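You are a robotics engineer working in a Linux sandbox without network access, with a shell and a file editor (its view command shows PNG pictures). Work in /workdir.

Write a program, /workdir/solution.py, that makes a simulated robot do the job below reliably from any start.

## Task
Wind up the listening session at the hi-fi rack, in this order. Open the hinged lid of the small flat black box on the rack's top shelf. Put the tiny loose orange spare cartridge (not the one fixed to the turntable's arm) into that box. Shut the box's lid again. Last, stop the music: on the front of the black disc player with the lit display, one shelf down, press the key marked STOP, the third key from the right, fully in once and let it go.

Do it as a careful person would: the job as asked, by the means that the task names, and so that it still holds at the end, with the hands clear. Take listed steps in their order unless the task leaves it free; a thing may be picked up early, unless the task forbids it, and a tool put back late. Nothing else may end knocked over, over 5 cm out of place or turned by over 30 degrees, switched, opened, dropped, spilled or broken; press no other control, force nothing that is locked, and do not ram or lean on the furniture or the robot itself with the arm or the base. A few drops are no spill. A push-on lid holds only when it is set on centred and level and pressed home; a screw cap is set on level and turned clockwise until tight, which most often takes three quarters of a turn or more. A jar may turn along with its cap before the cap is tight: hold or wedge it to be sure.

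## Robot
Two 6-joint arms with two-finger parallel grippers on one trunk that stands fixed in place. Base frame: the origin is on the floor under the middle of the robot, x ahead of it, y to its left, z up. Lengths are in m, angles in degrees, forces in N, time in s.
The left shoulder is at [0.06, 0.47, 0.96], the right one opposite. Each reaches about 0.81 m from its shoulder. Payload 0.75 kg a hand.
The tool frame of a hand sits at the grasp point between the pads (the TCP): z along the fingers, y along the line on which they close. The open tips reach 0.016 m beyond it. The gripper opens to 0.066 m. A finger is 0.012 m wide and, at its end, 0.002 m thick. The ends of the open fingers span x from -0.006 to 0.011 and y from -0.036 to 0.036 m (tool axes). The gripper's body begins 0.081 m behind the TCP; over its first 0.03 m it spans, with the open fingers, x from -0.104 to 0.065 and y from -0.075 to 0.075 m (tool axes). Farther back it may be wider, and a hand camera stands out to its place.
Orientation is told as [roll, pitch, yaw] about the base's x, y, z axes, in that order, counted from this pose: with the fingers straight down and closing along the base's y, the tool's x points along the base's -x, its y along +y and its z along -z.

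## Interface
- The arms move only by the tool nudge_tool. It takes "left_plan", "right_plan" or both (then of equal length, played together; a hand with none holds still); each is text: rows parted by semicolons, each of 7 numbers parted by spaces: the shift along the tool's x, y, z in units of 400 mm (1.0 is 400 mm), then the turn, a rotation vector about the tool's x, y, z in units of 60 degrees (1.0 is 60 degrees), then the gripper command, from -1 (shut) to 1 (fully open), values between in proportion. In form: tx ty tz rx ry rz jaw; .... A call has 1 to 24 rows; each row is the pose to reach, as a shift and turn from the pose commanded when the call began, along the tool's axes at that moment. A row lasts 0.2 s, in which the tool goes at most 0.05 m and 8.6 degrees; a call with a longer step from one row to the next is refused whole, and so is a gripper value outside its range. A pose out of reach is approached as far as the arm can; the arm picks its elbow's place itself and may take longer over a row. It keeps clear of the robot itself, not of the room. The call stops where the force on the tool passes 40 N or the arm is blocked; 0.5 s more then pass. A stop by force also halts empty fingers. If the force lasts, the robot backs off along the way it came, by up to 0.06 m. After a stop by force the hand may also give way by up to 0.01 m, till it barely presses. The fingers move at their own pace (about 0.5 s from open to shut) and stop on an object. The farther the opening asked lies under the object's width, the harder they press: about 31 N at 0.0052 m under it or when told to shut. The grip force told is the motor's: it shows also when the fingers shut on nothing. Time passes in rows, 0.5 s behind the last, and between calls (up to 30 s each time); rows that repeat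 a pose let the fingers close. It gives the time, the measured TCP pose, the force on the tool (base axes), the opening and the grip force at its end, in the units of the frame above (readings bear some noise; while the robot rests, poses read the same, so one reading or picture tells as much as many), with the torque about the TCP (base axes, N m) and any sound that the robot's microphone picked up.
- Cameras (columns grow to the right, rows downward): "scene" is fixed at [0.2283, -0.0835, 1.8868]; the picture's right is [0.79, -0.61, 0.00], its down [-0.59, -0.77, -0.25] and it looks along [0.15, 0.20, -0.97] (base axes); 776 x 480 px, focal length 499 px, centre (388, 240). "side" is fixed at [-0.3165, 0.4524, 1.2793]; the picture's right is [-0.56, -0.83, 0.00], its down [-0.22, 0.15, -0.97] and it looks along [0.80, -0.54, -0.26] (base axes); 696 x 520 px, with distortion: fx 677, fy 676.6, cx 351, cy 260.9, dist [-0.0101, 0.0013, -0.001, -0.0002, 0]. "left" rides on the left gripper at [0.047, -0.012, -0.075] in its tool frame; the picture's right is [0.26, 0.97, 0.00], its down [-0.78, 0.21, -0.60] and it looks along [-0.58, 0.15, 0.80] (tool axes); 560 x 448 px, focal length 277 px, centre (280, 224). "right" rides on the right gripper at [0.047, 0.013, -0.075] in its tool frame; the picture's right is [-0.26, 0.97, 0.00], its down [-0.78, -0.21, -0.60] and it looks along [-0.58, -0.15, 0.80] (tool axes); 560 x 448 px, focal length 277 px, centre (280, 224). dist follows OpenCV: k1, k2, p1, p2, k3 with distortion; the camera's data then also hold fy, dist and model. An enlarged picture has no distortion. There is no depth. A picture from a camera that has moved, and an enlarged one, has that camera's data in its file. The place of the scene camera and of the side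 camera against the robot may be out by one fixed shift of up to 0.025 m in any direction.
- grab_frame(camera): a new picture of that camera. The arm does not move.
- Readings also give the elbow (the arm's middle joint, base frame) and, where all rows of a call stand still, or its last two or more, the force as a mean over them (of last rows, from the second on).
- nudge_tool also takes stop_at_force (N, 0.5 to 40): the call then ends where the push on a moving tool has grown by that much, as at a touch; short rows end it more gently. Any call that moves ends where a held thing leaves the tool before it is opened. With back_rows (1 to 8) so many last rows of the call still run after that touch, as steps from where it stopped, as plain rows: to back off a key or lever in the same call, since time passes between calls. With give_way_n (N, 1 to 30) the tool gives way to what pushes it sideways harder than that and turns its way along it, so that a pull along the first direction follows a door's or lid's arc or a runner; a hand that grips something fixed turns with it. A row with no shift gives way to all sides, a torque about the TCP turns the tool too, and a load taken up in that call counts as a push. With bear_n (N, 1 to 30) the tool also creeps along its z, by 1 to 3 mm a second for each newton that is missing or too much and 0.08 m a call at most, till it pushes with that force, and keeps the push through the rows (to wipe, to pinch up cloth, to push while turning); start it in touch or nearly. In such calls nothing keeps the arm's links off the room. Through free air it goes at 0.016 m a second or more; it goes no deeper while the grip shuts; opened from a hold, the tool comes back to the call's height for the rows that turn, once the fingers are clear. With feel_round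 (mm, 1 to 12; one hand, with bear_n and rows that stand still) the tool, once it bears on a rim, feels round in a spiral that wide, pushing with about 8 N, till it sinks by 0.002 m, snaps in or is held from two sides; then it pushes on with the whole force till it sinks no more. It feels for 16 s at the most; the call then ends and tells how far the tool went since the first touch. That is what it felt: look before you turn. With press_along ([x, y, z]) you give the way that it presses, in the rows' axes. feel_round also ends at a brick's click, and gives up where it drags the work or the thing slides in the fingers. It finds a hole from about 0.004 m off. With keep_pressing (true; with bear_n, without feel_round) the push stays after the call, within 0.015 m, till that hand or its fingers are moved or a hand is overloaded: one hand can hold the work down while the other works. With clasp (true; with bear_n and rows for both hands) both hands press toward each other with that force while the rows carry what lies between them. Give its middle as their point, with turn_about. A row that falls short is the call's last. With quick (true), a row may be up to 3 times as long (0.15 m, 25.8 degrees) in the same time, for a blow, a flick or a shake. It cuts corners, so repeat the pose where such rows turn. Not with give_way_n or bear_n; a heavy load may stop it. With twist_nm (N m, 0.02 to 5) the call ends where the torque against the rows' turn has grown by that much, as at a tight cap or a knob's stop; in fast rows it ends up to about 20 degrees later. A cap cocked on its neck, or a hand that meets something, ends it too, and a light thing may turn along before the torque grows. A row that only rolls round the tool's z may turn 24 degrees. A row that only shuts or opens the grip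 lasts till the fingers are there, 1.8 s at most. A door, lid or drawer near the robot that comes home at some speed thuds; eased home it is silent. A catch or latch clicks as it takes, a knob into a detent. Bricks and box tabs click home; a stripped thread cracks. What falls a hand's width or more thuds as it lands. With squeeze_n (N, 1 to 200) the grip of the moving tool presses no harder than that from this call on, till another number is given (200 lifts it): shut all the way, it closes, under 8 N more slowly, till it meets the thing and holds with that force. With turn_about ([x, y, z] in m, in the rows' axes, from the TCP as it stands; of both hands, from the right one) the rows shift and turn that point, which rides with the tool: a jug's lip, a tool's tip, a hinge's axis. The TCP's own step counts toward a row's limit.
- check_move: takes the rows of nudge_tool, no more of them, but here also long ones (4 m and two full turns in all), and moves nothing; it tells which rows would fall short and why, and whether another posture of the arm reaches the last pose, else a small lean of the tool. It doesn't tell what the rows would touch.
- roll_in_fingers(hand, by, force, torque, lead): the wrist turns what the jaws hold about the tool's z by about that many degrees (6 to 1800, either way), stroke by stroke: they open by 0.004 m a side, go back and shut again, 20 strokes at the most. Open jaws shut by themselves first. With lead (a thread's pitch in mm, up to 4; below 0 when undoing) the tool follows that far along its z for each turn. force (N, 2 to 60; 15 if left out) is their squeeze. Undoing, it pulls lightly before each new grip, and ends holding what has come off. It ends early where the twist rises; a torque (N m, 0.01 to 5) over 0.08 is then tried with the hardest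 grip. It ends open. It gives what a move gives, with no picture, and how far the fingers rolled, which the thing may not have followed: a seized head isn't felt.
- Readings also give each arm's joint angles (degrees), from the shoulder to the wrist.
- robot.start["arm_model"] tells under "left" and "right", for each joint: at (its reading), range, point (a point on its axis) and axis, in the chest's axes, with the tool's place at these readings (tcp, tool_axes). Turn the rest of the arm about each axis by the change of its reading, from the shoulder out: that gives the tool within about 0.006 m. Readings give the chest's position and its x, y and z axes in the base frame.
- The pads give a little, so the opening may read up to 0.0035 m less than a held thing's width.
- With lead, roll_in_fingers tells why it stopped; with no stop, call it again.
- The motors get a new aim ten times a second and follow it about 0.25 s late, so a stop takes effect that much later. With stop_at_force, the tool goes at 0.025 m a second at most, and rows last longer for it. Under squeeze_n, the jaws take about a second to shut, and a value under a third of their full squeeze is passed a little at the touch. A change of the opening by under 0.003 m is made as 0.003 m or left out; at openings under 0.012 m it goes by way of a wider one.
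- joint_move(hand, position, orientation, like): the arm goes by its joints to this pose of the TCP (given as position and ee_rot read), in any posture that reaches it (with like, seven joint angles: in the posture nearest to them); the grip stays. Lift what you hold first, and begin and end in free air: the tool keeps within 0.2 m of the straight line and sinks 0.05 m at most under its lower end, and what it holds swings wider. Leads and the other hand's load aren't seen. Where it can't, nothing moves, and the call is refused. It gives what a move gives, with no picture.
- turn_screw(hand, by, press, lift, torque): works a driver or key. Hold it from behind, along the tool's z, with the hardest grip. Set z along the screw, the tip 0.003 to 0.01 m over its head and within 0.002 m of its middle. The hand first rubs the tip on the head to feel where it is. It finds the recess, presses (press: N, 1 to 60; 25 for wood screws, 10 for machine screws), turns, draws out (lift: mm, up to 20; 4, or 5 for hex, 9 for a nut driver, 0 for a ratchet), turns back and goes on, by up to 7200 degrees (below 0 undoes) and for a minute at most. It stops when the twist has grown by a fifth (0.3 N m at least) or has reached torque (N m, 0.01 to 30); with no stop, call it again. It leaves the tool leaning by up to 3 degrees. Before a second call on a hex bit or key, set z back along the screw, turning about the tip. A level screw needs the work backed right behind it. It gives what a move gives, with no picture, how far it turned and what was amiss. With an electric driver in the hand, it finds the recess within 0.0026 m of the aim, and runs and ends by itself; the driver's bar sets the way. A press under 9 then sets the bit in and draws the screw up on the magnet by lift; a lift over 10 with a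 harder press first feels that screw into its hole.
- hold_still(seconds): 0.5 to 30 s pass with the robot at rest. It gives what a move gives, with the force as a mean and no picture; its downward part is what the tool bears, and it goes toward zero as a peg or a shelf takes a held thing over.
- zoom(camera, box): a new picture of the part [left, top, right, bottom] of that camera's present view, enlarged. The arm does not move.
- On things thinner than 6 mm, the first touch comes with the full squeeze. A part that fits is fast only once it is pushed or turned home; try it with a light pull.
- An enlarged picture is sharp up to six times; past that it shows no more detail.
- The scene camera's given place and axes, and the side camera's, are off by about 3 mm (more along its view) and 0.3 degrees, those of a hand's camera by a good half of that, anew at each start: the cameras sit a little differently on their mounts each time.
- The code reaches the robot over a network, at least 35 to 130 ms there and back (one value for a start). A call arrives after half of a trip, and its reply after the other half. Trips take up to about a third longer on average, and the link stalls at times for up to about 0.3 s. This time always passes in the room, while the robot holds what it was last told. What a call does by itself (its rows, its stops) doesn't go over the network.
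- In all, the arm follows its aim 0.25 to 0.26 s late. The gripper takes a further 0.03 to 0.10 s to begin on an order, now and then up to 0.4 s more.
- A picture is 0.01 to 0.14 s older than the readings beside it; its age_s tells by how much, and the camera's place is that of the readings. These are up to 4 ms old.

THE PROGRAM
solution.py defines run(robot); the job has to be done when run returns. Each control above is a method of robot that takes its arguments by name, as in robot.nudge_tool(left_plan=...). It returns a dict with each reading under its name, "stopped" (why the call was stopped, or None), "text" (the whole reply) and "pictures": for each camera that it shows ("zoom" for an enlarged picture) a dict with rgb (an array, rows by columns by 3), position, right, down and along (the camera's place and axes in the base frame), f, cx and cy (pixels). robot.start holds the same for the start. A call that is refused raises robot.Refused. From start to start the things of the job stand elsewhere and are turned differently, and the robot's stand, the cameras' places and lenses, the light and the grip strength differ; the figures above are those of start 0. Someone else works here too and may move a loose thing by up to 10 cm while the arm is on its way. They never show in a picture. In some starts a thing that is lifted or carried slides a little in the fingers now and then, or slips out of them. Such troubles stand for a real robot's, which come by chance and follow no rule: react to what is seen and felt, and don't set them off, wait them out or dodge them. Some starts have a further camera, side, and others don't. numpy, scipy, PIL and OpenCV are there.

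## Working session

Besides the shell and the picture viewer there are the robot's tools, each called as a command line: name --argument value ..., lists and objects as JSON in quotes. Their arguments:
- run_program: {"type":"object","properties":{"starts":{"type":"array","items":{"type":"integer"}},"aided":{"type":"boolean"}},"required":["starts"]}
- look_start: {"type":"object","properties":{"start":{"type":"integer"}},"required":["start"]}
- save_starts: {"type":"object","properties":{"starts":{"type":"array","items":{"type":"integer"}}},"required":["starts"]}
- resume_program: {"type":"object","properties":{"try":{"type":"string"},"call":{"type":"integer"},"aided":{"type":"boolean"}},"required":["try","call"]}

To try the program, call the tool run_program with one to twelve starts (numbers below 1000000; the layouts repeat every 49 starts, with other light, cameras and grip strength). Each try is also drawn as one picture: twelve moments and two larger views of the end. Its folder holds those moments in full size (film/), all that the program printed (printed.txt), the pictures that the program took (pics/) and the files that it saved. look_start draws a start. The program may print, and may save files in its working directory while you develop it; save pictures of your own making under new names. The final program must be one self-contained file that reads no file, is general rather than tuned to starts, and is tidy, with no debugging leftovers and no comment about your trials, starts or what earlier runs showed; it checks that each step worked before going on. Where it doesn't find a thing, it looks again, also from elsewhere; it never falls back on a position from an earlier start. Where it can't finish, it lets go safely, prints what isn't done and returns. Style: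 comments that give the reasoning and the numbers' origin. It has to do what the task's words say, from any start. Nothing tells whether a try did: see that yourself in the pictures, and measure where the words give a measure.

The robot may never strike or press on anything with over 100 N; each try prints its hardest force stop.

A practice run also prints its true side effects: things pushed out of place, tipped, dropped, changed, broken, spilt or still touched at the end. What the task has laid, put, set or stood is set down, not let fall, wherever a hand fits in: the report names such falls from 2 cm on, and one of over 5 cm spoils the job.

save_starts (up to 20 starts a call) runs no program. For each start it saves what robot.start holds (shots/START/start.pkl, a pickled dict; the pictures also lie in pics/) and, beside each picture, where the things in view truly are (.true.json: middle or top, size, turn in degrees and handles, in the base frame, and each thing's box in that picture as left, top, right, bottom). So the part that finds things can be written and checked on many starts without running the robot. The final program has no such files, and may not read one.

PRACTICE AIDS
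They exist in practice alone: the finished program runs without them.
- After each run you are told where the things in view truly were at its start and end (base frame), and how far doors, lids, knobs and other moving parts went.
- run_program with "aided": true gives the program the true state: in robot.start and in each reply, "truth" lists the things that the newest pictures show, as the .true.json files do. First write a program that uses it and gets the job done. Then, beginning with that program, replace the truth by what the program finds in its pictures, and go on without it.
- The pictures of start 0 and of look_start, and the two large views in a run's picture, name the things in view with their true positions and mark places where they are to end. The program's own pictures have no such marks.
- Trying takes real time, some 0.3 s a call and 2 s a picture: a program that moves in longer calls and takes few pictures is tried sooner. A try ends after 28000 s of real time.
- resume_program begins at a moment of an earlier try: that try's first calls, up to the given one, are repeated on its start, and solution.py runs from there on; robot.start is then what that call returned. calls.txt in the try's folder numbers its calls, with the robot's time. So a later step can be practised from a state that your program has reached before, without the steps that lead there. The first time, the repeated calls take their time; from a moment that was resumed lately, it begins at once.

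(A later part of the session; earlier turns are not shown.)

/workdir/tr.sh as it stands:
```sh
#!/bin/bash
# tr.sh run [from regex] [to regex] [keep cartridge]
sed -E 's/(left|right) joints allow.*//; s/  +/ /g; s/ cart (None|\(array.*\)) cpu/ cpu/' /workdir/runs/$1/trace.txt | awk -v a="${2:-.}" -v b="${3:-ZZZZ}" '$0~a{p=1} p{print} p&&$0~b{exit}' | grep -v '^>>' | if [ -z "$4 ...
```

```bash
cd /workdir; cat src/a_core.py src/b_room.py src/c_arm.py
```

```text
from contextlib import suppress
from itertools import product

import cv2
import numpy as np
from scipy.optimize import least_squares
from scipy.sparse import coo_matrix
from scipy.sparse.csgraph import dijkstra
from scipy.spatial.transform import Rotation

# ---------------------------------------------------------------- geometry

X, Y, Z = np.eye(3)
FINGERS_DOWN = np.diag([-1.0, 1.0, -1.0])    # the tool's axes at roll = pitch = yaw = 0


class Failed(Exception):
    """A step could not be done."""


def turn(vector):
    return Rotation.from_rotvec(vector).as_matrix()


def turn_vector(matrix):
    return Rotation.from_matrix(matrix).as_rotvec()


def yawed(degrees):
    return turn(Z * np.radians(degrees))


def wrap(degrees):
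    return (degrees + 180) % 360 - 180


def aim(heading, dip, roll=0):
    """Tool axes with the fingers on this heading and dipped this far under level.

    At roll 0 the fingers close sideways and the hand camera is under them.
    """
    return yawed(heading) @ turn(Y * np.radians(dip - 90)) @ FINGERS_DOWN @ yawed(roll)


def nearest_rotation(matrix):
    u, _, v = np.linalg.svd(matrix)
    return u @ v


class Pose:
    """Axes R and origin p; pose @ x carries points or poses out of this frame."""

    def __init__(self, R, p):
        self.R, self.p = np.array(R, float), np.array(p, float)

    def __matmul__(self, other):
        if isinstance(other, Pose):
            return Pose(self.R @ other.R, self.R @ other.p + self.p)
        return np.asarray(other, float) @ self.R.T + self.p

    def inv(self):
        return Pose(self.R.T, -self.R.T @ self.p)

    def shifted(self, by):
        return Pose(self.R, self.p + by)

    def toward(self, other, share):
        step = turn_vector(self.R.T @ other.R) * share
        return Pose(self.R @ turn(step), self.p + (other.p - self.p) * share)

    def apart(self, other):
        """Distance (m) and angle (degrees) to another pose."""
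        angle = np.linalg.norm(turn_vector(self.R.T @ other.R))
        return np.linalg.norm(other.p - self.p), np.degrees(angle)

    @property
    def yaw(self):
        return np.degrees(np.arctan2(self.R[1, 0], self.R[0, 0]))


def with_point_at(place, R, point):
    """The tool pose with axes R that has this point of the tool at that place."""
    return Pose(R, np.asarray(place, float) - R @ point)


class Kinematics:
    """The six turning joints of one arm, from robot.start["arm_model"]."""

    def __init__(self, start, side):
        model = start["arm_model"][side]
        self.used = np.flatnonzero(np.linalg.norm(model["axis"], axis=1) > 0.5)
        chest = Pose(nearest_rotation(np.array(start["chest axes"]).T), start["chest position"])
        self.zero = np.radians(model["at"])[self.used]
        self.low, self.high = np.radians(model["range"])[self.used].T
        self.point = chest @ np.array(model["point"])[self.used]
        axis = np.array(model["axis"])[self.used] @ chest.R.T
        self.axis = axis / np.linalg.norm(axis, axis=1, keepdims=True)
        self.cross = np.array([np.cross(np.eye(3), a) for a in self.axis])
        self.tool = chest @ Pose(nearest_rotation(np.array(model["tool_axes"]).T), model["tcp"])

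    def chain(self, q):
        """Tool axes, tool place, joint places and joint axes for joint angles (..., 6)."""
        angle = (np.asarray(q) - self.zero)[..., None, None]
        steps = np.eye(3) + np.sin(angle) * self.cross + (1 - np.cos(angle)) * (self.cross @ self.cross)
        R, place, places, axes = np.eye(3), self.point[0], [], []
        for i, end in enumerate([*self.point[1:], self.tool.p]):
            R = R @ steps[..., i, :, :]
            places.append(np.broadcast_to(place, R.shape[:-1]))
            axes.append(R @ self.axis[i])
            place = place + R @ (end - self.point[i])
        return R @ self.tool.R, place, np.stack(places, -2), np.stack(axes, -2)

    def pose(self, q):
        return Pose(*self.chain(q)[:2])

    def solve(self, pose, q):
        """Joint angles for a pose, by damped Newton steps from q; None if there are none."""
        for _ in range(40):
            R, p, places, axes = self.chain(q)
            error = np.r_[pose.p - p, turn_vector(pose.R @ R.T)]
            if np.abs(error).max() < 1e-5:
                return q
            jacobian = np.c_[np.cross(axes, p - places), axes].T
            step = jacobian.T @ np.linalg.solve(jacobian @ jacobian.T + 1e-6 * np.eye(6), error)
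            q = q + step * min(1, 0.4 / np.abs(step).max())
        return None


# ---------------------------------------------------------------- the hand and the room
# All sizes were measured in camera pictures. The rack's frame has its origin on the top
# shelf under the turntable's front left corner, x toward the wall and y to the left.

SHELF_Z = 0.886            # the top shelf over the floor
SHELF_LEFT = 0.105         # its left edge
SHELF_RIGHT = -0.586
SHELF_MIDDLE = -0.24       # where its front edge is hollowed out most
COVER_Z = 0.158            # top of the turntable's clear cover
OPEN = 0.066               # the gripper's full opening
TIP_Z = 0.016              # fingertips beyond the TCP


def shelf_front(y):
    """x of the shelves' hollow front edge."""
    return np.interp(np.abs(y - SHELF_MIDDLE), [0, 0.10, 0.20, 0.25, 0.30, 0.35],
                     [-0.033, -0.038, -0.057, -0.077, -0.102, -0.102])


def cuboid_points(low, high, pitch=0.015):
    grid = np.meshgrid(*[np.linspace(a, b, int(np.ceil((b - a) / pitch)) + 1)
                         for a, b in zip(low, high)], indexing="ij")
    points = np.stack(grid, -1).reshape(-1, 3)
    return points[(np.isclose(points, low) | np.isclose(points, high)).any(1)]


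def finger_points(side, gap):
    """Outline of a finger: 13 x 2 mm at its tip, tapering out to 57 x 27 mm at its root."""
    return np.array([[x, side * (gap / 2 + y), TIP_Z - back]
                     for back in np.linspace(0, 0.066, 7)
                     for x in (-0.005 - 0.47 * back, 0.008 + 0.2 * back)
                     for y in (0, 0.002 + 0.38 * back)])


SHUT_FINGERS = np.vstack([finger_points(side, 0) for side in (-1, 1)])
HAND_PARTS = [
    cuboid_points((-0.021, -0.075, -0.111), (0.021, 0.075, -0.078)),    # finger rails
    cuboid_points((-0.036, -0.027, -0.078), (0.021, 0.027, -0.050), 0.03),    # roots of the shut fingers
    cuboid_points((-0.110, -0.022, -0.148), (-0.033, 0.022, -0.092)),   # bracket on the back
    cuboid_points((0.035, -0.026, -0.092), (0.065, 0.026, -0.061)),     # hand camera
    cuboid_points((-0.033, -0.033, -0.225), (0.033, 0.033, -0.111), 0.02)]    # motor and wrist
HAND_BODY = np.vstack(HAND_PARTS)


def cuboid_distance(points, low, high):
    outside = np.maximum(np.subtract(low, points), np.subtract(points, high))
    return np.linalg.norm(np.maximum(outside, 0), axis=-1) + np.minimum(outside.max(-1), 0)


def room_distance(points, origin, ignore=()):
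    """Distance of points (base frame) from the fixed things, with the rack's origin at this place."""
    local = points - origin
    x, y, z = np.moveaxis(local, -1, 0)
    plan = np.maximum(shelf_front(y) - x, np.maximum(y - SHELF_LEFT, SHELF_RIGHT - y))
    level = np.minimum(np.abs(z + 0.013) - 0.013, z + 0.225)    # top shelf; all from the next one down
    parts = {
        "shelf": np.hypot(np.maximum(plan, 0), np.maximum(level, 0)) + np.minimum(np.maximum(plan, level), 0),
        "pillars": np.hypot(np.hypot(x + 0.055, np.abs(y - SHELF_MIDDLE) - 0.30), np.maximum(z + 0.04, 0)) - 0.036,
        "turntable's feet": cuboid_distance(local, (0.032, -0.448, 0), (0.37, -0.032, 0.033)),
        "plinth": cuboid_distance(local, (0, -0.48, 0.033), (0.40, 0, 0.080)),
        "cover": cuboid_distance(local, (0.0105, -0.4725, 0.080), (0.40, -0.0075, COVER_Z)),
        "player": cuboid_distance(local, (0.020, -0.46, -0.23), (0.36, -0.02, -0.118)),
        "fir cones on it": cuboid_distance(local, (0.04, -0.46, -0.118), (0.36, -0.02, -0.06)),
        "left speaker": cuboid_distance(local, (-0.12, 0.58, -1), (0.4, 1.1, 0.25)),
        "right speaker": cuboid_distance(local, (-0.07, -1.3, -1), (0.4, -0.86, 0.11)),
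        "robot's table": cuboid_distance(points, (-1, -0.6, 0.772), (0.178, 0.6, 0.836))}
    return np.min([d for name, d in parts.items() if name not in ignore], axis=0)


# ---------------------------------------------------------------- moving an arm

# A joint comes to rest short of its aim by its sag and by its friction, the latter against the
# way it last moved (degrees, from commands against readings). Aiming that much further cancels it.
SAG = np.radians([0, -2.7, -0.7, 0, 0, 0])    # for each metre that the wrist is out from the shoulder
FRICTION = np.radians([0.13, 0.83, 0.43, 0.2, 0.27, 0.16])
FREE_AIR = 0.025    # clearance on the way from one place to another
FELL_SHORT = "out of reach"    # in the reply, if the robot left out rows to keep clear of itself


class Arm:
    """One arm. Its poses are in the rack's frame, with the joint offsets that its camera found."""

    def __init__(self, robot, side):
        self.robot, self.side = robot, side
        self.kin = Kinematics(robot.start, side)
        self.offset = np.zeros(6)
        self.origin = np.zeros(3)    # of the rack, in the base frame, as this arm sees it
        self.views, self.sounds = [], []
        self.jaw = OPEN
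        self.other = None
        self.bend = np.radians(25)   # least bend of the elbow; any straighter, the force reads some 30 N off
        self.obstacles = []          # loose things to keep clear of: (pose, low corner, high corner)
        self.random = np.random.default_rng(0)
        self.way = np.zeros(6)       # in which each joint last moved, from -1 to 1
        self.trim = np.zeros(6)      # what is left of the lag near the present posture
        self.take(robot.start)
        # Beside the shoulder, higher than all the furniture, out of the scene camera's way.
        self.command(Pose(aim(0, 80), [0.25, 0.48 if side == "left" else -0.48, 1.2]))
        self.rest = self.goal

    def command(self, pose):
        """Rows count from the commanded pose, which no reading tells. This move sets it outright."""
        angles = Rotation.from_matrix(pose.R @ FINGERS_DOWN).as_euler("xyz", degrees=True)
        self.take(self.robot.joint_move(hand=self.side, position=pose.p.tolist(), orientation=angles.tolist(),
                                        like=list(self.reply[self.side + "_joint angles"])))
        self.commanded, self.goal = pose, self.joints

    def take(self, reply):
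        self.reply = reply
        self.sounds += [line for line in reply.get("text", "").splitlines() if line.startswith("heard")]
        R = Rotation.from_euler("xyz", reply[self.side + "_ee_rot"], degrees=True).as_matrix()
        self.read = Pose(R @ FINGERS_DOWN, reply[self.side + "_position"])
        rough = np.radians(reply[self.side + "_joint angles"])[self.kin.used]
        fine = self.kin.solve(self.read, rough)    # the pose is told more finely than the angles
        self.joints = rough if fine is None or np.abs(fine - rough).max() > 0.02 else fine
        self.gap, self.force = reply[self.side + "_finger_gap"], np.array(reply[self.side + "_ft_force"])

    def clicked(self, since):
        return any("click" in sound for sound in self.sounds[since:])

    @property
    def q(self):
        return self.joints + self.offset

    @property
    def pose(self):
        return self.pose_at(self.q)

    def pose_at(self, q):
        return self.kin.pose(q).shifted(-self.origin)

    def look(self):
        self.views.append(View(self.robot.grab_frame(camera=self.side)["pictures"][self.side], self))
        return self.views[-1]

    def clearance(self, q, gap=OPEN, ignore=(), fingers=True):
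        """Least distance of the arm from the room and from the other arm, for postures (..., 6)."""
        R, p, places, _ = self.kin.chain(q)
        hand = np.vstack([HAND_BODY] + [finger_points(side, gap) for side in (-1, 1) if fingers])
        points = np.concatenate([hand @ np.swapaxes(R, -1, -2) + p[..., None, :], link_points(places)], -2)
        radius = np.r_[np.zeros(len(hand)), np.full(points.shape[-2] - len(hand), 0.04)]
        distance = room_distance(points, self.origin, ignore)
        for pose, low, high in [] if "loose" in ignore else self.obstacles:
            distance = np.minimum(distance, cuboid_distance(pose.inv() @ (points - self.origin), low, high))
        if self.other:
            R, p, places, _ = self.other.kin.chain(self.other.q)
            spine = np.vstack([link_points(places), np.linspace(places[4], p, 5)])
            near = np.linalg.norm(points[..., ::5, None, :] - spine, axis=-1).min(-1) - 0.11
            distance[..., ::5] = np.minimum(distance[..., ::5], near)
        return (distance - radius).min(-1)

    def allowed(self, q, spare=1.0):
        """Inside the joints' ranges, the elbow bent, and away from the straight wrist, where it flips."""
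        read = q - self.offset
        inside = ((read > self.kin.low + 0.06 * spare) & (read < self.kin.high - 0.06 * spare)).all(-1)
        return inside & (read[..., 2] > self.bend * spare) & (read[..., 4] > np.radians(13) * spare)

    def posture(self, pose, near=None):
        """Allowed joint angles for a pose, or None."""
        pose = pose.shifted(self.origin)
        wrist = pose @ (-0.2 * Z) - self.kin.point[1]
        if np.linalg.norm(wrist) > 0.606:    # upper arm plus forearm
            return None
        base = np.arctan2(wrist[1], wrist[0]) * self.kin.axis[0, 2]
        seeds = [self.q if near is None else near] + [[base, 0.2, 1.5, a, 1.0, -a] for a in (0, 1.5, -1.5)]
        for seed in seeds:
            q = self.kin.solve(pose, np.array(seed))
            if q is not None:
                if q[4] < 0:    # the wrist's other solution
                    q = q * [1, 1, 1, 1, -1, 1] + [0, 0, 0, np.pi, 0, np.pi]
                q = (q + np.pi) % (2 * np.pi) - np.pi
                if self.allowed(q):
                    return q
        return None

    def track(self, poses, q, step=0.02, angle=6.0, spare=1.0):
        """Postures along straight lines from posture q through these poses, or None."""
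        last, path = self.pose_at(q), []
        for pose in poses:
            length, swing = last.apart(pose)
            count = int(max(length / step, swing / angle)) + 1
            for i in range(1, count + 1):
                before, q = q, self.kin.solve(last.toward(pose, i / count).shifted(self.origin), q)
                if q is None or not self.allowed(q, spare) or np.abs(q - before).max() > 0.5:
                    return None
                path.append(q)
            last = pose

    def reaches(self, poses):
        return self.track(poses, self.goal + self.offset, spare=0.5) is not None

    def slide(self, poses, step=0.02, angle=6.0, jaw=None):
        """Move in straight lines through these poses. This may use up margins that the plans keep."""
        path = self.track(poses, self.goal + self.offset, step, angle, spare=0.4)
        if path is None:
            raise Failed(f"the {self.side} arm can't follow its path")
        return self.follow(path, jaw)

    def route(self, goal):
        """Postures through free air to the goal: direct, or by way of one or two random ones."""
        start = self.goal + self.offset
        ends = np.minimum(self.clearance(np.array([start, goal])) - 0.003, FREE_AIR)

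        def free(path):    # close to either end, as much room as there is at that end is enough
            need = np.min([room + 0.03 * np.abs(path - end).max(1) for room, end in zip(ends, (start, goal))], 0)
            inner = np.abs(path - start).max(1) > 0.15
            return self.allowed(path[inner]).all() and (self.clearance(path) >= np.minimum(need, FREE_AIR)).all()

        if free(joint_line(start, goal)):
            return joint_line(start, goal)
        trees = [[(start, [start])], [(goal, [goal])]]
        for attempt in range(1500):
            middle = start + (goal - start) * self.random.random()
            via = middle + self.random.normal(0, 0.15 + attempt / 1500, 6) - [0, 0.15, 0, 0, 0, 0]
            if not self.allowed(via) or self.clearance(via) < FREE_AIR:
                continue
            joined = []
            for tree in trees:
                node, way = min(tree, key=lambda item: np.abs(item[0] - via).sum())
                if free(joint_line(node, via)):
                    tree.append((via, way + [via]))
                    joined.append(way + [via])
            if len(joined) == 2:
                way = joined[0] + joined[1][-2::-1]
                return np.vstack([joint_line(a, b) for a, b in zip(way, way[1:])])
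        raise Failed(f"no free way for the {self.side} arm")

    def go(self, goal, jaw=None):
        """Move through free air to a posture or a pose."""
        if isinstance(goal, Pose):
            goal = self.posture(goal)
        if goal is None:
            raise Failed(f"a pose is out of the {self.side} arm's reach")
        self.trim = np.zeros(6)
        for _ in range(2):
            if not self.follow(self.route(goal), jaw):
                return
        raise Failed(f"the {self.side} arm is blocked")

    def true_up(self):
        """In free air: let the moves that follow make up for what the joints are now off their goal."""
        self.trim = self.trim + np.clip(self.goal - self.joints, -0.01, 0.01)

    def ease(self):
        """Start the next move from where the hand is, not from where it was pushing toward."""
        self.goal = self.joints

    def park(self):
        self.go(self.rest + self.offset)

    def sag(self, q):
        places = self.kin.chain(q)[2]
        return SAG * np.linalg.norm((places[4] - places[1])[:2])

    def follow(self, path, jaw=None):
        """Move through these postures. Returns why the robot stopped, if it did.

        With the elbow or the wrist nearly straight, the joints' friction alone can read as 40 N
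        and stop the arm. It then goes on from where it is.
        """
        if jaw is not None:
            self.jaw = jaw
        for _ in range(3):
            stopped = self.send(self.rows_for(path))
            straight = self.joints[2] < np.radians(35) or self.joints[4] < np.radians(20)
            if not (stopped and "force" in stopped and straight):
                break
            path = path[np.abs(path - self.q).max(1).argmin():]
        return stopped

    def rows_for(self, path):
        """The poses to command, so that the lagging joints come through these postures."""
        rows, before = [], self.commanded
        for q in path - self.offset:
            change, self.goal = q - self.goal, q
            self.way = self.way + (np.sign(change) - self.way) * np.clip(np.abs(change) / np.radians(0.08), 0, 1)
            pose = self.kin.pose(q + self.sag(q) + FRICTION * self.way + self.trim)
            length, swing = before.apart(pose)
            count = int(max(length / 0.045, swing / 8.0)) + 1    # a row's limits, with a margin
            rows += [before.toward(pose, i / count) for i in range(1, count + 1)]
            before = pose
        return rows + rows[-1:]

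    def send(self, rows):
        for first in range(0, len(rows), 24):
            part, back = rows[first:first + 24], self.commanded.inv()
            numbers = [[*(back @ pose.p) / 0.4, *np.degrees(turn_vector(back.R @ pose.R)) / 60,
                        2 * self.jaw / OPEN - 1] for pose in part]
            plan = "; ".join(" ".join(f"{value:.5f}" for value in row) for row in numbers)
            self.take(self.robot.nudge_tool(**{self.side + "_plan": plan}))
            self.commanded = part[-1]
            stopped = self.reply["stopped"] or (FELL_SHORT if FELL_SHORT in self.reply["text"] else None)
            if stopped:    # the commanded pose is now unknown; it can be a centimetre from the read one
                self.command(self.kin.pose(self.joints + self.sag(self.joints)))
                return stopped
        return None

    def set_jaw(self, gap):
        self.jaw = gap
        self.send([self.commanded] * 3)


def joint_line(a, b):
    return np.linspace(a, b, int(np.abs(b - a).max() / 0.07) + 2)[1:]


def link_points(places):
    """Points along the upper arm and the forearm, from the places of the joints."""
    share = np.linspace(0, 1, 9)[:, None]
    shoulder, elbow, wrist = (places[..., None, i, :] for i in (1, 2, 4))
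    return np.concatenate([shoulder + (elbow - shoulder) * share[4:], elbow + (wrist - elbow) * share[1:]], -2)
```

```bash
cd /workdir; cat src/d_view.py src/e_survey.py src/f_box.py src/g_things.py
```

```text
# ---------------------------------------------------------------- pictures

class View:
    """A picture with its camera; that of a hand camera is placed in the rack's frame."""

    def __init__(self, picture, arm=None):
        self.rgb = picture["rgb"]
        self.log = np.log(self.rgb.astype(np.float32) + 12)    # evens out light and shade on black
        self.f, self.centre = picture["f"], np.array([picture["cx"], picture["cy"]])
        axes = nearest_rotation(np.array([picture["right"], picture["down"], picture["along"]]).T)
        self.camera = Pose(axes, picture["position"])
        self.free = np.ones(self.rgb.shape[:2], np.uint8)
        if arm:
            self.joints = arm.joints
            self.mount = arm.read.inv() @ self.camera
            for side in (-1, 1):
                rail = [[x, side * y, -0.066] for x in (-0.03, 0.014) for y in (arm.gap / 2, 0.075)]
                outline = self.pixels(arm.read @ np.vstack([finger_points(side, arm.gap), rail]))
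                cv2.fillConvexPoly(self.free, cv2.convexHull(np.clip(outline, -5e3, 5e3).astype(np.int32)), 0)
            self.free = cv2.erode(self.free, np.ones((9, 9), np.uint8))
            self.camera = arm.pose @ self.mount
            self.lines = self.segments()

    def pixels(self, points):
        local = self.camera.inv() @ points
        return self.centre + self.f * local[..., :2] / np.maximum(local[..., 2:], 1e-3)

    def local_rays(self, pixels):
        pixels = np.asarray(pixels, float)
        rays = np.concatenate([(pixels - self.centre) / self.f, np.ones(pixels.shape[:-1] + (1,))], -1)
        return rays / np.linalg.norm(rays, axis=-1, keepdims=True)

    def on_plane(self, pixels, value, axis=2):
        """Where the rays of these pixels meet the plane on which that coordinate has this value."""
        rays = self.local_rays(pixels) @ self.camera.R.T
        return self.camera.p + rays * (value - self.camera.p[axis]) / rays[..., axis:axis + 1]

    def sample(self, image, pixels):
        at = (np.asarray(pixels) - 0.5).astype(np.float32)
        return cv2.remap(image, at[..., 0], at[..., 1], cv2.INTER_LINEAR, borderMode=cv2.BORDER_REPLICATE)

    def shows(self, pixels):
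        """Which of these pixels lie in the picture and not behind a finger."""
        at = np.clip(np.floor(pixels), -1, self.free.shape[::-1]).astype(int) + 1
        return np.pad(self.free, 1)[at[..., 1], at[..., 0]] > 0

    def segments(self):
        """Straight edges of 25 px or more, as the rays of their two ends in the camera's frame."""
        grey = (255 * (cv2.cvtColor(self.rgb, cv2.COLOR_RGB2GRAY) / 255) ** 0.5).astype(np.uint8)
        found = cv2.createLineSegmentDetector(cv2.LSD_REFINE_STD, 0.8, 0.7, 0.8).detect(grey)[0]
        ends = np.zeros((0, 2, 2)) if found is None else found.reshape(-1, 2, 2) + 0.6
        along = ends[:, :1] + np.linspace(0, 1, 7)[:, None] * (ends[:, 1:] - ends[:, :1])
        long = np.linalg.norm(ends[:, 1] - ends[:, 0], axis=1) >= 25
        return self.local_rays(ends[long & (self.shows(along).mean(1) > 0.8)])


# ---------------------------------------------------------------- calibrating an arm against the room
# The joints read some degrees off, which puts the fingers centimetres off. Nearly all straight
# edges in the room run along x, y or z, so the offsets are those that make them do so in the pictures.

OFFSET_SPREAD = np.radians([1, 0.6, 0.6, 2.5, 2.5, 4])    # how far each joint tends to be off

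# Edges of the turntable: the axis that it runs along, then the other two coordinates.
RACK_EDGES = [(0, 0, 0.080), (0, 0, 0.033), (0, -0.0075, COVER_Z), (0, -0.472, COVER_Z),
              (1, 0, 0.080), (1, 0.0015, 0.033), (1, 0.0105, COVER_Z), (1, 0.0395, 0.008)]
# The record's label and the top of the brass weight: middle and radius.
RACK_DISCS = [((0.219, -0.187, 0.110), 0.050), ((0.040, -0.058, 0.120), 0.0215)]
# The x and the y of the rack's origin at which the arms can work at it (base frame).
RACK_RANGE = [(0.25, 0.65), (-0.05, 0.40)]


def slant(lines):
    """Angle of each line (the rays of its two ends) from each axis, how well it shows, and the line's length."""
    middle = lines.sum(1) / np.linalg.norm(lines.sum(1), axis=1, keepdims=True)
    half = (lines[:, 1] - lines[:, 0]) / 2
    normals, length = np.cross(middle[:, None], np.eye(3)), np.linalg.norm(half, axis=1)
    clear = np.linalg.norm(normals, axis=2)    # small where the axis points at the camera
    return (normals @ half[:, :, None])[..., 0] / (clear * length[:, None]), clear, length


def calibrate(arm, reach):
    """Fit the joint offsets to all of the arm's pictures, then seek the rack within reach of its place."""
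    views = arm.views
    owner = np.concatenate([np.full(len(view.lines), i) for i, view in enumerate(views)])
    in_tool = np.concatenate([view.lines @ view.mount.R.T for view in views])
    joints, each = np.array([view.joints for view in views]), np.arange(len(owner))

    def lines(offset):
        return in_tool @ np.swapaxes(arm.kin.chain(joints + offset)[0], 1, 2)[owner]

    for tolerance in np.repeat(np.radians([4, 2, 1, 0.5, 0.3]), 3):
        angles, clear, length = slant(lines(arm.offset))
        axis = (np.abs(angles) + (clear < 0.25)).argmin(1)
        spread = np.hypot(tolerance, 0.25 / views[0].f / length)    # a line's ends are good to 0.25 px
        miss = np.abs(angles[each, axis]) / spread
        weight = 0.8 / spread / (1 + (miss / 1.5) ** 2)
        arm.offset = least_squares(lambda x: np.r_[slant(lines(x))[0][each, axis] * weight, x / OFFSET_SPREAD],
                                   arm.offset, x_scale=OFFSET_SPREAD, max_nfev=3).x

    # Each line votes for the shifts of the rack that lay one of the turntable's edges on it.
    eyes = np.array([(arm.pose_at(view.joints + arm.offset) @ view.mount).p for view in views])[owner]
    rays = lines(arm.offset).sum(1)
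    across, up = np.arange(-reach, reach, 0.0005), np.arange(-0.01, 0.01, 0.0005)
    votes = np.zeros((2, len(across), len(up))) - 0.2 * (across[:, None] / reach) ** 2    # in doubt, stay
    for along, place, height in RACK_EDGES:
        other, use = 1 - along, (axis == along) & (miss < 2)
        flat = rays[use] / np.hypot(rays[use, other], rays[use, 2])[:, None]
        du, dz = place - eyes[use, other], height - eyes[use, 2]
        depth = du * flat[:, other] + dz * flat[:, 2]
        met = eyes[use, along] + depth * flat[:, along]
        on_it = (depth > 0) & (np.abs(met - (0.2, -0.24)[along]) < 0.25)
        off = (du + across[:, None, None]) * flat[:, 2] - (dz + up[:, None]) * flat[:, other]
        votes[other] += np.exp(-0.5 * (off / 0.001) ** 2) @ (np.minimum(length[use], 0.2) * on_it)
    level = votes.max(1).sum(0).argmax()
    arm.origin = arm.origin + [*across[votes[:, :, level].argmax(1)], up[level]]
    for view in views:
        view.camera = arm.pose_at(view.joints + arm.offset) @ view.mount
    return votes[:, :, level].max(1).min()


def find_rack(view):
    """Rough origin of the rack from the scene camera, by the yellow discs on the black turntable; or None."""
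    x, y = np.meshgrid(*[np.arange(low - 0.1, high + 0.1, 0.004) for low, high in RACK_RANGE])
    u, v = np.mgrid[-25:26, -25:26] * 0.004
    radius, sector = np.hypot(u, v), np.floor(np.arctan2(u, v) / np.pi * 4) % 8

    def mean(image, part):
        return cv2.filter2D(image, -1, np.float32(part) / part.sum())[25:-25, 25:-25]

    score = 0
    for place, size in RACK_DISCS:
        pixels = view.pixels(np.stack([x, y, 0 * x + SHELF_Z], -1) + place)
        red, green, blue = np.moveaxis(view.sample(view.log, pixels), -1, 0)
        shown = np.float32(view.shows(pixels))
        yellow = (np.minimum(red, green) * 1.5 - blue) * shown
        around = (radius > size + 0.008) & (radius < 2 * size)
        parts = [radius < 0.9 * size] + [around & (sector == i) for i in range(8)]
        disc, *ring = (mean(yellow, part) / (mean(shown, part) + 1e-3) for part in parts)
        score = score + (disc - np.sort(ring, 0)[-2]) * np.minimum(mean(shown, parts[0]) * 3, 1)
    _, best, _, (column, row) = cv2.minMaxLoc(score)
    if best < 0.75:    # both discs score about 2, one about 1, other things 0.7 at most
        return None
    return np.array([x[row + 25, column + 25], y[row + 25, column + 25], SHELF_Z])


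# ---------------------------------------------------------------- finding the box
# The box's frame has its origin under the middle of its floor and x toward the hinge.

BOX_LONG, BOX_WIDE, RIM_Z, LID_Z = 0.120, 0.074, 0.026, 0.034
WALL = 0.004        # thickness of its walls and floor
LID_LONG = 0.122    # it stands 2 mm over the front wall
HINGE = np.array([BOX_LONG / 2, 0, RIM_Z])


def bitmap(text):
    return np.array([np.unpackbits(np.frombuffer(bytes.fromhex(row), np.uint8)) for row in text.split()], np.float32)


# "spare stylus" as printed on the middle of the lid, 0.5 mm a pixel. It reads toward the hinge.
LABEL = bitmap("""
    00000000000000000000000c000000 00000000000000000000000c000000 0000000000000000000c000c000000
    0000000100000000000c000c000000 07f1ff0fe1f8fc007f3fc0ec60c3f0 0e39e39c71f9c700e39ce0cc60c638
    0c01c19c31c18300c19c60cc60ce18 0e01c18031c38300e01c718c60ce00 0f81c183f1838300781c318c60c780
    03f1c18ff183ff803f1c318c60c3f0 0079c19c31830000079c1b0c60c078 0019c19831838000019c1b0c60c018
    0819c19831838000c19c1f0c61c018 0c19e3987981c700c19c0e0c61ce18 0ff1ff1fddc0fe007f0f0e0c7fc7f8
    01c1cc071c8038001e060c041c03e0 0001c0000000000000000c00000000 0001c0000000000000001c00000000
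    0001c0000000000000007800000000 0001c0000000000000007000000000""")


def blur(image, sigma):
    return cv2.GaussianBlur(image, (0, 0), sigma)


def flat_patch(view, frame, width, height, pitch):
    """The picture as seen square onto the xy plane of a frame, and where it is shown."""
    u, v = np.meshgrid(np.arange(width) - (width - 1) / 2, (height - 1) / 2 - np.arange(height))
    pixels = view.pixels(frame @ (np.stack([u, v, 0 * u], -1) * pitch))
    return view.sample(view.log[..., :2].mean(-1), pixels), view.shows(pixels)


def unshaded(image, shown):
    """An image less its broad shading, such as the sheen on a lid."""
    shown = np.float32(shown)
    return (image - blur(image * shown, 10) / (blur(shown, 10) + 1e-6)) * shown


def fit_print(view, pattern, frame, pitch):
    """Match a line of print that lies about at this frame.

    Gives the correlation, the better frame, and how far the print is stretched or slanted,
    which it is if it lies in another plane. Its height tells nothing, as blur adds to that.
    """
    pattern = np.pad(pattern, 12)
    height, width = pattern.shape
    image, shown = flat_patch(view, frame, width + 60, height + 36, pitch)
    if shown[18:-18, 30:-30].mean() < 0.7:
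        return 0, frame, 1
    image, pattern = unshaded(image, shown), unshaded(pattern, np.ones_like(pattern))
    soft = max(0.8, 0.6 * np.linalg.norm(frame.p - view.camera.p) / view.f / pitch)    # the camera's own blur
    warp = np.float32([[1, 0, 30], [0, 1, 18]])
    try:
        for sigma in (3, 1.5, 0.5):
            score, warp = cv2.findTransformECC(blur(pattern, np.hypot(sigma, soft)), blur(image, sigma), warp,
                                               cv2.MOTION_AFFINE, (3, 40, 1e-4), shown.astype(np.uint8), 1)
    except cv2.error:
        return 0, frame, 1
    along, across, _ = warp.T
    u, v = warp @ [(width - 1) / 2, (height - 1) / 2, 1] - [(width + 59) / 2, (height + 35) / 2]
    better = frame @ Pose(yawed(np.degrees(np.arctan2(-along[1], along[0]))), [u * pitch, -v * pitch, 0])
    return score, better, np.hypot(np.linalg.norm(along) - 1, along @ across)


def find_label(view, plane, radius):
    """The best match of the label in the xy plane of a frame, within this radius of its origin; as fit_print."""
    size = int(2000 * radius) + 84
    image, shown = flat_patch(view, plane, size, size, 0.001)
    image = cv2.morphologyEx(blur(image, 1), cv2.MORPH_TOPHAT, np.ones((15, 15), np.uint8)) * shown
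    label = blur(cv2.resize(np.pad(LABEL, ((74, 74), (24, 24))), (84, 84), interpolation=cv2.INTER_AREA), 1.3)
    window = np.pad(np.ones((32, 76), np.float32), ((26, 26), (4, 4)))
    guesses = []
    for angle in range(0, 180, 6):    # this blurred, it looks the same from both ends
        spin = cv2.getRotationMatrix2D((41.5, 41.5), angle, 1)
        pattern, mask = (cv2.warpAffine(part, spin, (84, 84)) for part in (label, window))
        pattern = (pattern - (pattern * mask).sum() / mask.sum()) * mask
        match, total, squares = (cv2.matchTemplate(a, b, cv2.TM_CCORR)
                                 for a, b in ((image, pattern), (image, mask), (image * image, mask)))
        match /= np.sqrt(np.maximum(squares - total ** 2 / mask.sum(), 0) + mask.sum() * 1e-4)
        _, score, _, (u, v) = cv2.minMaxLoc(match)
        guesses.append((score, angle, np.array([u - size / 2 + 42, size / 2 - 42 - v, 0]) * 0.001))
    fits = [fit_print(view, LABEL, plane @ Pose(yawed(angle + end), place), 0.0005)
            for _, angle, place in sorted(guesses, key=lambda guess: -guess[0])[:5] for end in (0, 180)]
    return max(fits, key=lambda fit: fit[0])


def find_box(view, near, radius, lids=(0,)):
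    """The box by its label, within a radius of a pose, and which of these angles its lid has; None if it isn't seen."""
    found = []
    for lid in lids:
        label = lid_frame(lid) @ Pose(np.eye(3), [-BOX_LONG / 2, 0, LID_Z - RIM_Z])
        score, frame, strain = find_label(view, near @ label, radius)
        box = frame @ label.inv()
        if score > 0.77 and strain < 0.12:    # the label scores 0.85 or more, other things 0.66 at most
            found.append((strain, Pose(yawed(box.yaw), box.p * [1, 1, 0]), lid))
    return min(found, key=lambda fit: fit[0])[1:] if found else None


def lid_frame(angle):
    """The lid in the box's frame, opened by this angle; its origin is on the hinge."""
    return Pose(turn(Y * np.radians(angle)), HINGE)


def outline(corners, pitch=0.008):
    """Points along a chain of straight edges, and the direction of the edge at each."""
    points, ways = [], []
    for a, b in zip(np.array(corners[:-1]), np.array(corners[1:])):
        count = int(np.linalg.norm(b - a) / pitch)
        points += list(a + (b - a) * ((np.arange(count) + 0.5) / count)[:, None])
        ways += [(b - a) / np.linalg.norm(b - a)] * count
    return np.array([points, ways])


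def three_sides(back, front, half, z):
    return outline([(back, half, z), (front, half, z), (front, -half, z), (back, -half, z)])


RIM_EDGES = np.hstack([three_sides(BOX_LONG / 2, inset - BOX_LONG / 2, BOX_WIDE / 2 - inset, RIM_Z)
                       for inset in (0, WALL)])
LID_EDGES = [three_sides(-0.03, -LID_LONG, BOX_WIDE / 2, z) for z in (0, LID_Z - RIM_Z)]


def edge_fit(view, edges, R, p, sigma):
    """How well these edges lie on edges of the picture, from -1 to 1, for each pose (R[i], p[i])."""
    grey = blur(view.log.mean(-1), sigma)
    slope = np.dstack(np.gradient(grey)[::-1]) * sigma
    points, ways = (part @ np.swapaxes(R, -1, -2) for part in edges)
    points = points + p[:, None]
    pixels = view.pixels(points)
    along = view.pixels(points + 0.001 * ways) - pixels
    along /= np.linalg.norm(along, axis=-1, keepdims=True)
    slope = np.vstack([view.sample(slope, pixels[i:i + 30000]) for i in range(0, len(p), 30000)])
    whole, lengthwise = (slope ** 2).sum(-1), (slope * along).sum(-1) ** 2
    fit = (whole - 3 * lengthwise) / (whole + 0.02 ** 2)    # steps under some 5 % in brightness count little
    return (np.maximum(fit, -0.5) * view.shows(pixels)).mean(1)


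def find_open_box(view, near, reach):
    """The open box by its rim, within this reach along x of a pose; None if it isn't seen."""
    best = np.array([*near.p[:2], near.yaw])
    for spans, steps, sigma in (((reach, 0.02, 12), (0.002, 0.002, 3), 1.5), ((0.002, 0.002, 2), (5e-4, 5e-4, 0.5), 1)):
        grid = np.meshgrid(*[np.arange(-span, span + step / 2, step) for span, step in zip(spans, steps)])
        tried = best + np.stack(grid, -1).reshape(-1, 3)
        R = Rotation.from_euler("z", tried[:, 2:], degrees=True).as_matrix()
        fit = edge_fit(view, RIM_EDGES, R, tried * [1, 1, 0], sigma)
        best = tried[fit.argmax()]
    view.fit = fit.max()
    return Pose(yawed(best[2]), best * [1, 1, 0]) if fit.max() > 0.3 else None


def lid_angle(view, box):
    """How far the lid of this box stands open, by the face of it that the camera sees; 0 if nothing fits."""
    angles = np.arange(6, 106.0)    # under 6 degrees its edges can't be told from the rim's
    lids = [box @ lid_frame(angle) for angle in angles]
    R, p = np.array([lid.R for lid in lids]), np.array([lid.p for lid in lids])
    inner, outer = (edge_fit(view, edges, R, p, 2) for edges in LID_EDGES)
    side = np.array([(lid.inv() @ view.camera.p)[2] - 0.004 for lid in lids])
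    fit = np.where(side < 0, inner, outer) * (np.abs(side) > 0.025)    # edge on, it would fit any one line
    view.lid = np.r_[np.zeros(6), fit]
    return angles[fit.argmax()] if fit.max() > 0.35 else 0


# ---------------------------------------------------------------- finding the cartridge

CARTRIDGE = np.array([0.024, 0.016, 0.015])    # its orange body; a gold stub adds 4 mm at one end
CORNERS = np.array([[x, y, z] for x in (-0.5, 0.5) for y in (-0.5, 0.5) for z in (-0.5, 0.5)])


def orange_blobs(view):
    """Outlines of the deep orange patches (red is about 4 times green), which wood and brass are not.

    Only sharp edges count, as the glossy shelf shows a blurred reflection of the same colour.
    """
    red, green, _ = np.moveaxis(blur(view.rgb.astype(np.float32), 0.8), -1, 0)
    orange = cv2.morphologyEx(np.maximum(red - 2.1 * green, 0), cv2.MORPH_CLOSE, np.ones((3, 3), np.uint8))
    high, low = (spread(orange, np.ones((5, 5), np.uint8)) for spread in (cv2.dilate, cv2.erode))
    count, labels, stats, _ = cv2.connectedComponentsWithStats(np.uint8((orange > 12) & (orange > 0.15 * red)))
    for i in range(1, count):
        if 25 < stats[i, cv2.CC_STAT_AREA] < 12000:
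            sharp = high - low > 0.35 * np.percentile(orange[labels == i], 90)
            rows, columns = np.nonzero((labels == i) & sharp & (orange > 0.45 * high + 0.55 * low))
            if len(rows) > 10:
                yield cv2.convexHull(np.c_[columns, rows].astype(np.int32))[:, 0] + 0.5


def fit_cartridge(view, blob, floor):
    """The pose of a block on this floor whose silhouette is the blob, and the misfit (m)."""
    spokes = np.array([np.cos(np.arange(24) * np.pi / 12), np.sin(np.arange(24) * np.pi / 12)])
    extent = (blob @ spokes).max(0) + 0.2
    middle = view.on_plane((blob.min(0) + blob.max(0)) / 2, floor + CARTRIDGE[2] / 2)
    scale = np.linalg.norm(middle - view.camera.p) / view.f

    def misfit(x):    # edges are good to 1 px, the camera's height to 2 mm
        block = Pose(yawed(x[3]), middle + x[:3] * 0.001) @ (CORNERS * (CARTRIDGE - 0.001))    # less its rounding
        return np.r_[(view.pixels(block) @ spokes).max(0) - extent, x[2] / 2]

    fit = min((least_squares(misfit, [0, 0, 0, yaw], x_scale=[1, 1, 1, 5], loss="soft_l1", f_scale=0.7, max_nfev=20)
               for yaw in (0, 45, 90, 135)), key=lambda fit: fit.cost)
    return Pose(yawed(fit.x[3]), middle + fit.x[:3] * 0.001), np.abs(fit.fun).mean() * scale + abs(fit.x[2]) * 1e-4


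def find_cartridge(view, floor=0.0):
    """The cartridge where it lies in the open on the top shelf, or None.

    The one on the tone arm, the curtains and the floor drop out: their rays don't end on the bare shelf.
    """
    fits = []
    for blob in orange_blobs(view):
        x, y, _ = place = view.on_plane(blob.mean(0), floor + CARTRIDGE[2] / 2)
        ahead = (view.camera.inv() @ place)[2] > 0.03
        on_shelf = shelf_front(y) - 0.01 < x < 0.4 and -0.52 < y < SHELF_LEFT + 0.02
        if ahead and on_shelf and (x < 0.05 or y > 0) and view.shows(blob + 3 * np.sign(blob - blob.mean(0))).all():
            fits.append(fit_cartridge(view, blob, floor))
    pose, misfit = min(fits, key=lambda fit: fit[1], default=(None, 1))
    view.fits = fits
    return pose if misfit < 0.0013 else None


# ---------------------------------------------------------------- finding the key

PANEL = np.array([[0, 0, -1], [-1, 0, 0], [0, 1, 0]])    # axes of the player's front as one reads it
STOP_KEY = np.array([0.018, -0.354, -0.185])             # the middle of its face, in the rack's frame

# "STOP" as printed on it, 0.4 mm a pixel.
STOP_WORD = bitmap("""
    00000000000000 07f1ffc3f83fe0 1ffbffeffe3ff8 1ffdffcfff3ff8 1e383e1e1f3c7c 1e001c1e0f3c3c
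    1fc01c1c07bc7c 0ff81c3c07bff8 03fc1c3c07bff8 007c1c1c073ff0 081c1c1e0f3f80 3c3c1c1f1f3c00
    1ffc1c0ffe3c00 1ff81c07fc3c00 07f01801f83800 00000000000000""")


def find_stop_key(view):
    """The middle of the key that is marked STOP, or None."""
    pattern, frame, pitch = 1 + np.pad(STOP_WORD, ((6, 6), (4, 4))), Pose(PANEL, STOP_KEY), 0.0004
    image = blur(flat_patch(view, frame, 164, 88, pitch)[0], 1)    # 20 mm to either side, 12 mm up and down
    _, _, _, (u, v) = cv2.minMaxLoc(cv2.matchTemplate(image, blur(pattern, 1.5), cv2.TM_CCOEFF_NORMED))
    _, frame, _ = fit_print(view, pattern, frame @ Pose(np.eye(3), np.array([u - 50, 30 - v, 0]) * pitch), pitch)
    word, shown = flat_patch(view, frame, *STOP_WORD.shape[::-1], pitch)    # all keys have that outline
    score = np.corrcoef(word.ravel(), blur(STOP_WORD, 0.8).ravel())[0, 1]
    view.fit = score
    return frame.p if score > 0.7 and shown.mean() > 0.7 else None
```

```bash
cd /workdir; cat dev/dbg.py dev/trace.py dev/full.py dev/resume.py; cat dev/p61.py; ./tr.sh 060_start53 'seek_key' 
```

```text
import pickle
np.set_printoptions(precision=4,suppress=True,linewidth=160)
SHOTS=[]
def tr(o,name):
    for t in o.get('truth',[]):
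        if t['name']==name: return t
def state(o):
    b=tr(o,'stylus box'); l=tr(o,'stylus box lid')
    return 'box %s yaw %s tilt %s lid %s'%(b and b['centre'],b and b['yaw'],b and b['tilt'],l and l['now'])
def true_origin(o):
    for n,r in (('brass weight',(0.515,0.136)),('disc player stop key',(0.498,-0.158)),('black turntable start key',(0.515,-0.211))):
        if tr(o,n): return np.r_[np.array(tr(o,n)['centre'][:2])-r+[0.478,0.194],SHELF_Z]
def dump(): pickle.dump(SHOTS,open('shots.pkl','wb'))

import sys as _sys, time as _time
_LOG=open('trace.txt','w'); LAST={}; MOVES=[]
def log(*a): print(*a,file=_LOG,flush=True)
def true_state(A):
    o=A.reply; b=tr(o,'stylus box'); l=tr(o,'stylus box lid'); c=tr(o,'spare cartridge'); O=LAST.get('origin'); s=''
    if O is None: return s
    mm=lambda v:' '.join('%d'%x for x in np.round((np.array(v)-O)*1000))
    if b: s+='box %s y%d t%d'%(mm(b['centre']),wrap(b['yaw']+90),b['tilt'])
    if l: s+=' lid %.1f'%l['now']
    k=tr(o,'disc player stop key')
    if k and k['now']>1e-4: s+=' KEY %.1f'%(k['now']*1000)
    if c: s+=' | c %s y%d t%d'%(mm(c['centre']),c['yaw'],c['tilt'])
    return s
def _who():
    f=_sys._getframe(2)
    while f and not isinstance(f.f_locals.get('self'),Job) and f.f_code.co_name not in('run','probe'): f=f.f_back
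    return '%s:%d'%(f.f_code.co_name[:12],f.f_lineno) if f else '?'
_send=Arm.send
def _tsend(A,rows,**k):
    j0=A.joints; c0=A.commanded; r=_send(A,rows,**k); P=A.pose; z=P.R[:,2]
    aims=[]; q=j0
    for row in [c0]+rows:
        q2=A.kin.solve(row,q); q=q if q2 is None else q2; aims.append(q)
    MOVES.append((A.side,_who(),j0,np.array(aims),A.joints,r))
    log('%-16s %s n%-2d t%.0f tip %s h%d d%d g%d f %s | %s%s'%(_who(),A.side[0],len(rows),A.reply['clock'],' '.join('%d'%v for v in np.round(P@[0.002,0,TIP_Z]*1000)),np.degrees(np.arctan2(z[1],z[0])),np.degrees(np.arcsin(-z[2])),A.gap*1000,' '.join('%d'%v for v in A.reply[A.side+'_ft_force']),true_state(A),' STOP '+r[:70] if r else ''),' '.join(l for l in A.reply['text'].split('\n') if l and not l.startswith(('left_','right_','chest','clock','stopped','left joints','right joints')))[:160])
    return r
Arm.send=_tsend
_look=Arm.look
def _tlook(A):
    o=A.robot.grab_frame(camera=A.side); A.views.append(View(o['pictures'][A.side],A)); o=dict(o,side=A.side,joints=A.joints,gap=A.gap,who=_who(),offset=A.offset,origin=A.origin); A.views[-1].o=o; SHOTS.append(o)
    return A.views[-1]
Arm.look=_tlook
_cal=calibrate
def calibrate(A,reach):
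    r=_cal(A,reach); log('CAL',A.side,len(A.views),np.degrees(A.offset).round(2),None if LAST.get('origin') is None else ((A.origin-LAST['origin'])*1000).round(1),r); return r
def begin(robot):
    SHOTS.append(dict(robot.start)); LAST['origin']=true_origin(robot.start)
    if LAST['origin'] is None and robot.start.get('truth'): LAST['origin']=true_origin(robot.grab_frame(camera='right'))
    SHOTS[0]['origin']=LAST['origin']
def side_shot(robot,X,r=0.1,cam='side'):
    if cam not in robot.start['pictures']: return
    v=View(robot.start['pictures'][cam]); X=np.array(X)+LAST['origin']; u,w=v.pixels(X); k=v.f*r/np.linalg.norm(X-v.camera.p); H,W=v.rgb.shape[:2]
    b=[max(0,int(u-k*1.3)),max(0,int(w-k)),min(W,int(u+k*1.3)),min(H,int(w+k))]
    if b[2]-b[0]>20 and b[3]-b[1]>20: robot.zoom(camera=cam,box=b)
def dump(): pickle.dump(SHOTS,open('shots.pkl','wb')); pickle.dump(MOVES,open('moves.pkl','wb'))
def tbox(A):
    b=tr(A.reply,'stylus box'); return Pose(yawed(b['yaw']+90),np.r_[b['centre'][:2],SHELF_Z]-LAST['origin'])

_run=run
def _wrap(name):
    f=getattr(Job,name)
    def g(J,*a,**k):
        t=_time.process_time(); log('>>',name,*[round(x,3) for x in a if isinstance(x,(int,float))]); r=f(J,*a,**k)
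        log('<<',name,r if isinstance(r,(bool,np.bool_,float,np.ndarray)) else '','box',J.box and (J.box.p*1000).round(),J.box and round(J.box.yaw),'lid',J.lid,'cart',J.cartridge and ((J.cartridge.p*1000).round(),round(J.cartridge.yaw)),'cpu %.1f'%(_time.process_time()-t)); return r
    setattr(Job,name,g)
for _n in 'open_lid crack_lid get_under_lid lower_lid press_key seek_key raise_lid look_into_box shut_lid press_lid put_box_back seek_cartridge stow_cartridge pick carry press_stop hover_over_box plan_relay plan_move seek_box withdraw give_up'.split(): _wrap(_n)
_fi=Failed.__init__
Failed.__init__=lambda e,*a:(log("FAILED",*a,_who()),_fi(e,*a))[1]
def run(robot):
    begin(robot)
    try: _run(robot)
    finally: dump()

def resumed(robot,run,shot=-1):
    """A Job that goes on from a resumed moment, with the calibration of that run."""
    S=pickle.load(open(f'/workdir/runs/{run}/shots.pkl','rb')); SHOTS.append(S[0]); LAST['origin']=S[0]['origin']
    now=dict(robot.start); robot.start['arm_model']=S[0]['arm_model']
    for k in('chest position','chest axes'): robot.start[k]=S[0][k]
    cmd=Arm.command; Arm.command=lambda A,p: (setattr(A,'goal',A.kin.solve(p,np.radians([0,-10,80,0,90,0]))))
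    J=Job(robot); Arm.command=cmd
    for A in (J.left,J.right):
        O=[o for o in S[1:] if o['side']==A.side and np.any(o['offset'])]
        if O: A.offset,A.origin=O[shot]['offset'],O[shot]['origin']
        A.jaw=A.gap
        A.command(A.kin.pose(A.joints+A.sag(A.joints))); log('resync',A.side,np.degrees(A.joints).round(1),true_state(A))
    return J
def run(robot):
    J=resumed(robot,'057_start69'); A=J.left; J.note_box(Pose(yawed(-90),[.051,.070,0]),91)
    sl=A.slide
    def s2(poses,step=.02,angle=6,jaw=None):
        for p in poses:
            sl([p],step,angle,jaw); log('   upper',(A.pose@(TIPS-A.gap/2*Y)*1000).round())
    for ly in (.009,.006,.003,0,-.002):
        log('LY',ly); A.slide=s2
        J.sweep_lid([(91, 0.140), (91, 0.114), (72, 0.113), (72, 0.140)], 0.032, ly)
        A.slide=sl; x=.051
        A.go(edgewise(x,.10,.11,33,-.02),jaw=.02)
        A.slide([edgewise(x, y, z, 36, -0.02) for y, z in ((0.030, 0.085), (0.014, 0.072), (0.003, 0.070))], step=0.006, jaw=0.02)
        A.slide([edgewise(x, 0.03, 0.075, 36, -0.02), edgewise(x, 0.10, 0.11, 30, -0.02)])
    for l in open('trace.txt'):
        if not l.startswith('run'): print(l.split('| c')[0].rstrip())
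seek_key:1439 r n5 t389 tip -4 -333 -200 h0 d25 g0 f -6 -8 10 | box 7 53 13 y0 t0 lid -0.0 
<< seek_key [ 0.018 -0.3522 -0.1849] box [ 8. 55. 0.] 0 lid 0 cpu 0.1
press_key:1399 r n10 t392 tip 6 -353 -196 h0 d25 g0 f -5 -4 -6 | box 7 53 13 y0 t0 lid -0.0 
press_key:1399 r n7 t394 tip 10 -352 -190 h0 d25 g0 f -4 -4 -6 | box 7 53 13 y0 t0 lid -0.0 
press_key:1404 r n7 t396 tip 19 -349 -193 h0 d26 g0 f -19 -6 -4 | box 7 53 13 y0 t0 lid -0.0 KEY 0.9 heard: click
press_key:1411 r n6 t398 tip 14 -353 -189 h0 d24 g0 f 6 4 0 | box 7 53 13 y0 t0 lid -0.0 
press_key:1414 r n4 t399 tip 0 -354 -189 h0 d25 g0 f 8 7 -15 | box 7 53 13 y0 t0 lid -0.0 
<< press_key True box [ 8. 55. 0.] 0 lid 0 cpu 0.1
back_out:1386 r n75 t416 tip -73 -358 100 h0 d60 g0 f 0 0 -9 | box 7 53 13 y0 t0 lid -0.0 
back_out:1387 r n15 t420 tip -230 -622 301 h12 d80 g0 f 0 2 -9 | box 7 53 13 y0 t0 lid -0.0 
<< press_stop box [ 8. 55. 0.] 0 lid 0 cpu 4.9
```

```bash
cd /workdir; tail -22 runs/060_start53/calls.txt | cut -c1-120; ls runs/060_start53 runs/060_start53/pics | tail -30; ls dev | tail -30; grep -h "KEY" runs/05[0-9]*/trace.txt runs/060*/trace.txt | grep press_key | cut -c1-140 | wc -l
```

```text
178 375.2 s nudge_tool
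179 376.6 s nudge_tool
180 378.0 s nudge_tool
181 379.6 s nudge_tool
182 381.1 s nudge_tool
183 382.5 s nudge_tool
184 383.8 s nudge_tool
185 385.4 s nudge_tool
186 386.6 s nudge_tool
187 387.5 s nudge_tool
188 389.1 s nudge_tool
189 389.1 s grab_frame
190 391.8 s nudge_tool
191 393.8 s nudge_tool
192 395.7 s nudge_tool
193 397.5 s nudge_tool
194 398.9 s nudge_tool
195 404.3 s nudge_tool
196 409.7 s nudge_tool
197 415.0 s nudge_tool
198 416.2 s nudge_tool
199 419.8 s nudge_tool
063_left.json
063_left.png
072_left.json
072_left.png
080_left.json
080_left.png
108_left.json
108_left.png
112_left.json
112_left.png
118_left.json
118_left.png
128_right.json
128_right.png
142_left.json
142_left.png
154_left.json
154_left.png
172_left.json
172_left.png
175_left.json
175_left.png
184_left.json
184_left.png
192_left.json
192_left.png
200_left.json
200_left.png
224_right.json
224_right.png
e35.py
e36.py
e4.py
e5.py
e6.py
e7.py
e8.py
e9.py
fake.py
full.py
label.txt
label_hi.npy
load.py
mont.py
off.py
p1.py
p2.py
p3.py
p4.py
p5.py
p6.py
p60.py
p61.py
p7.py
p8.py
p9.py
rect.py
resume.py
trace.py
vis0.py
31
```

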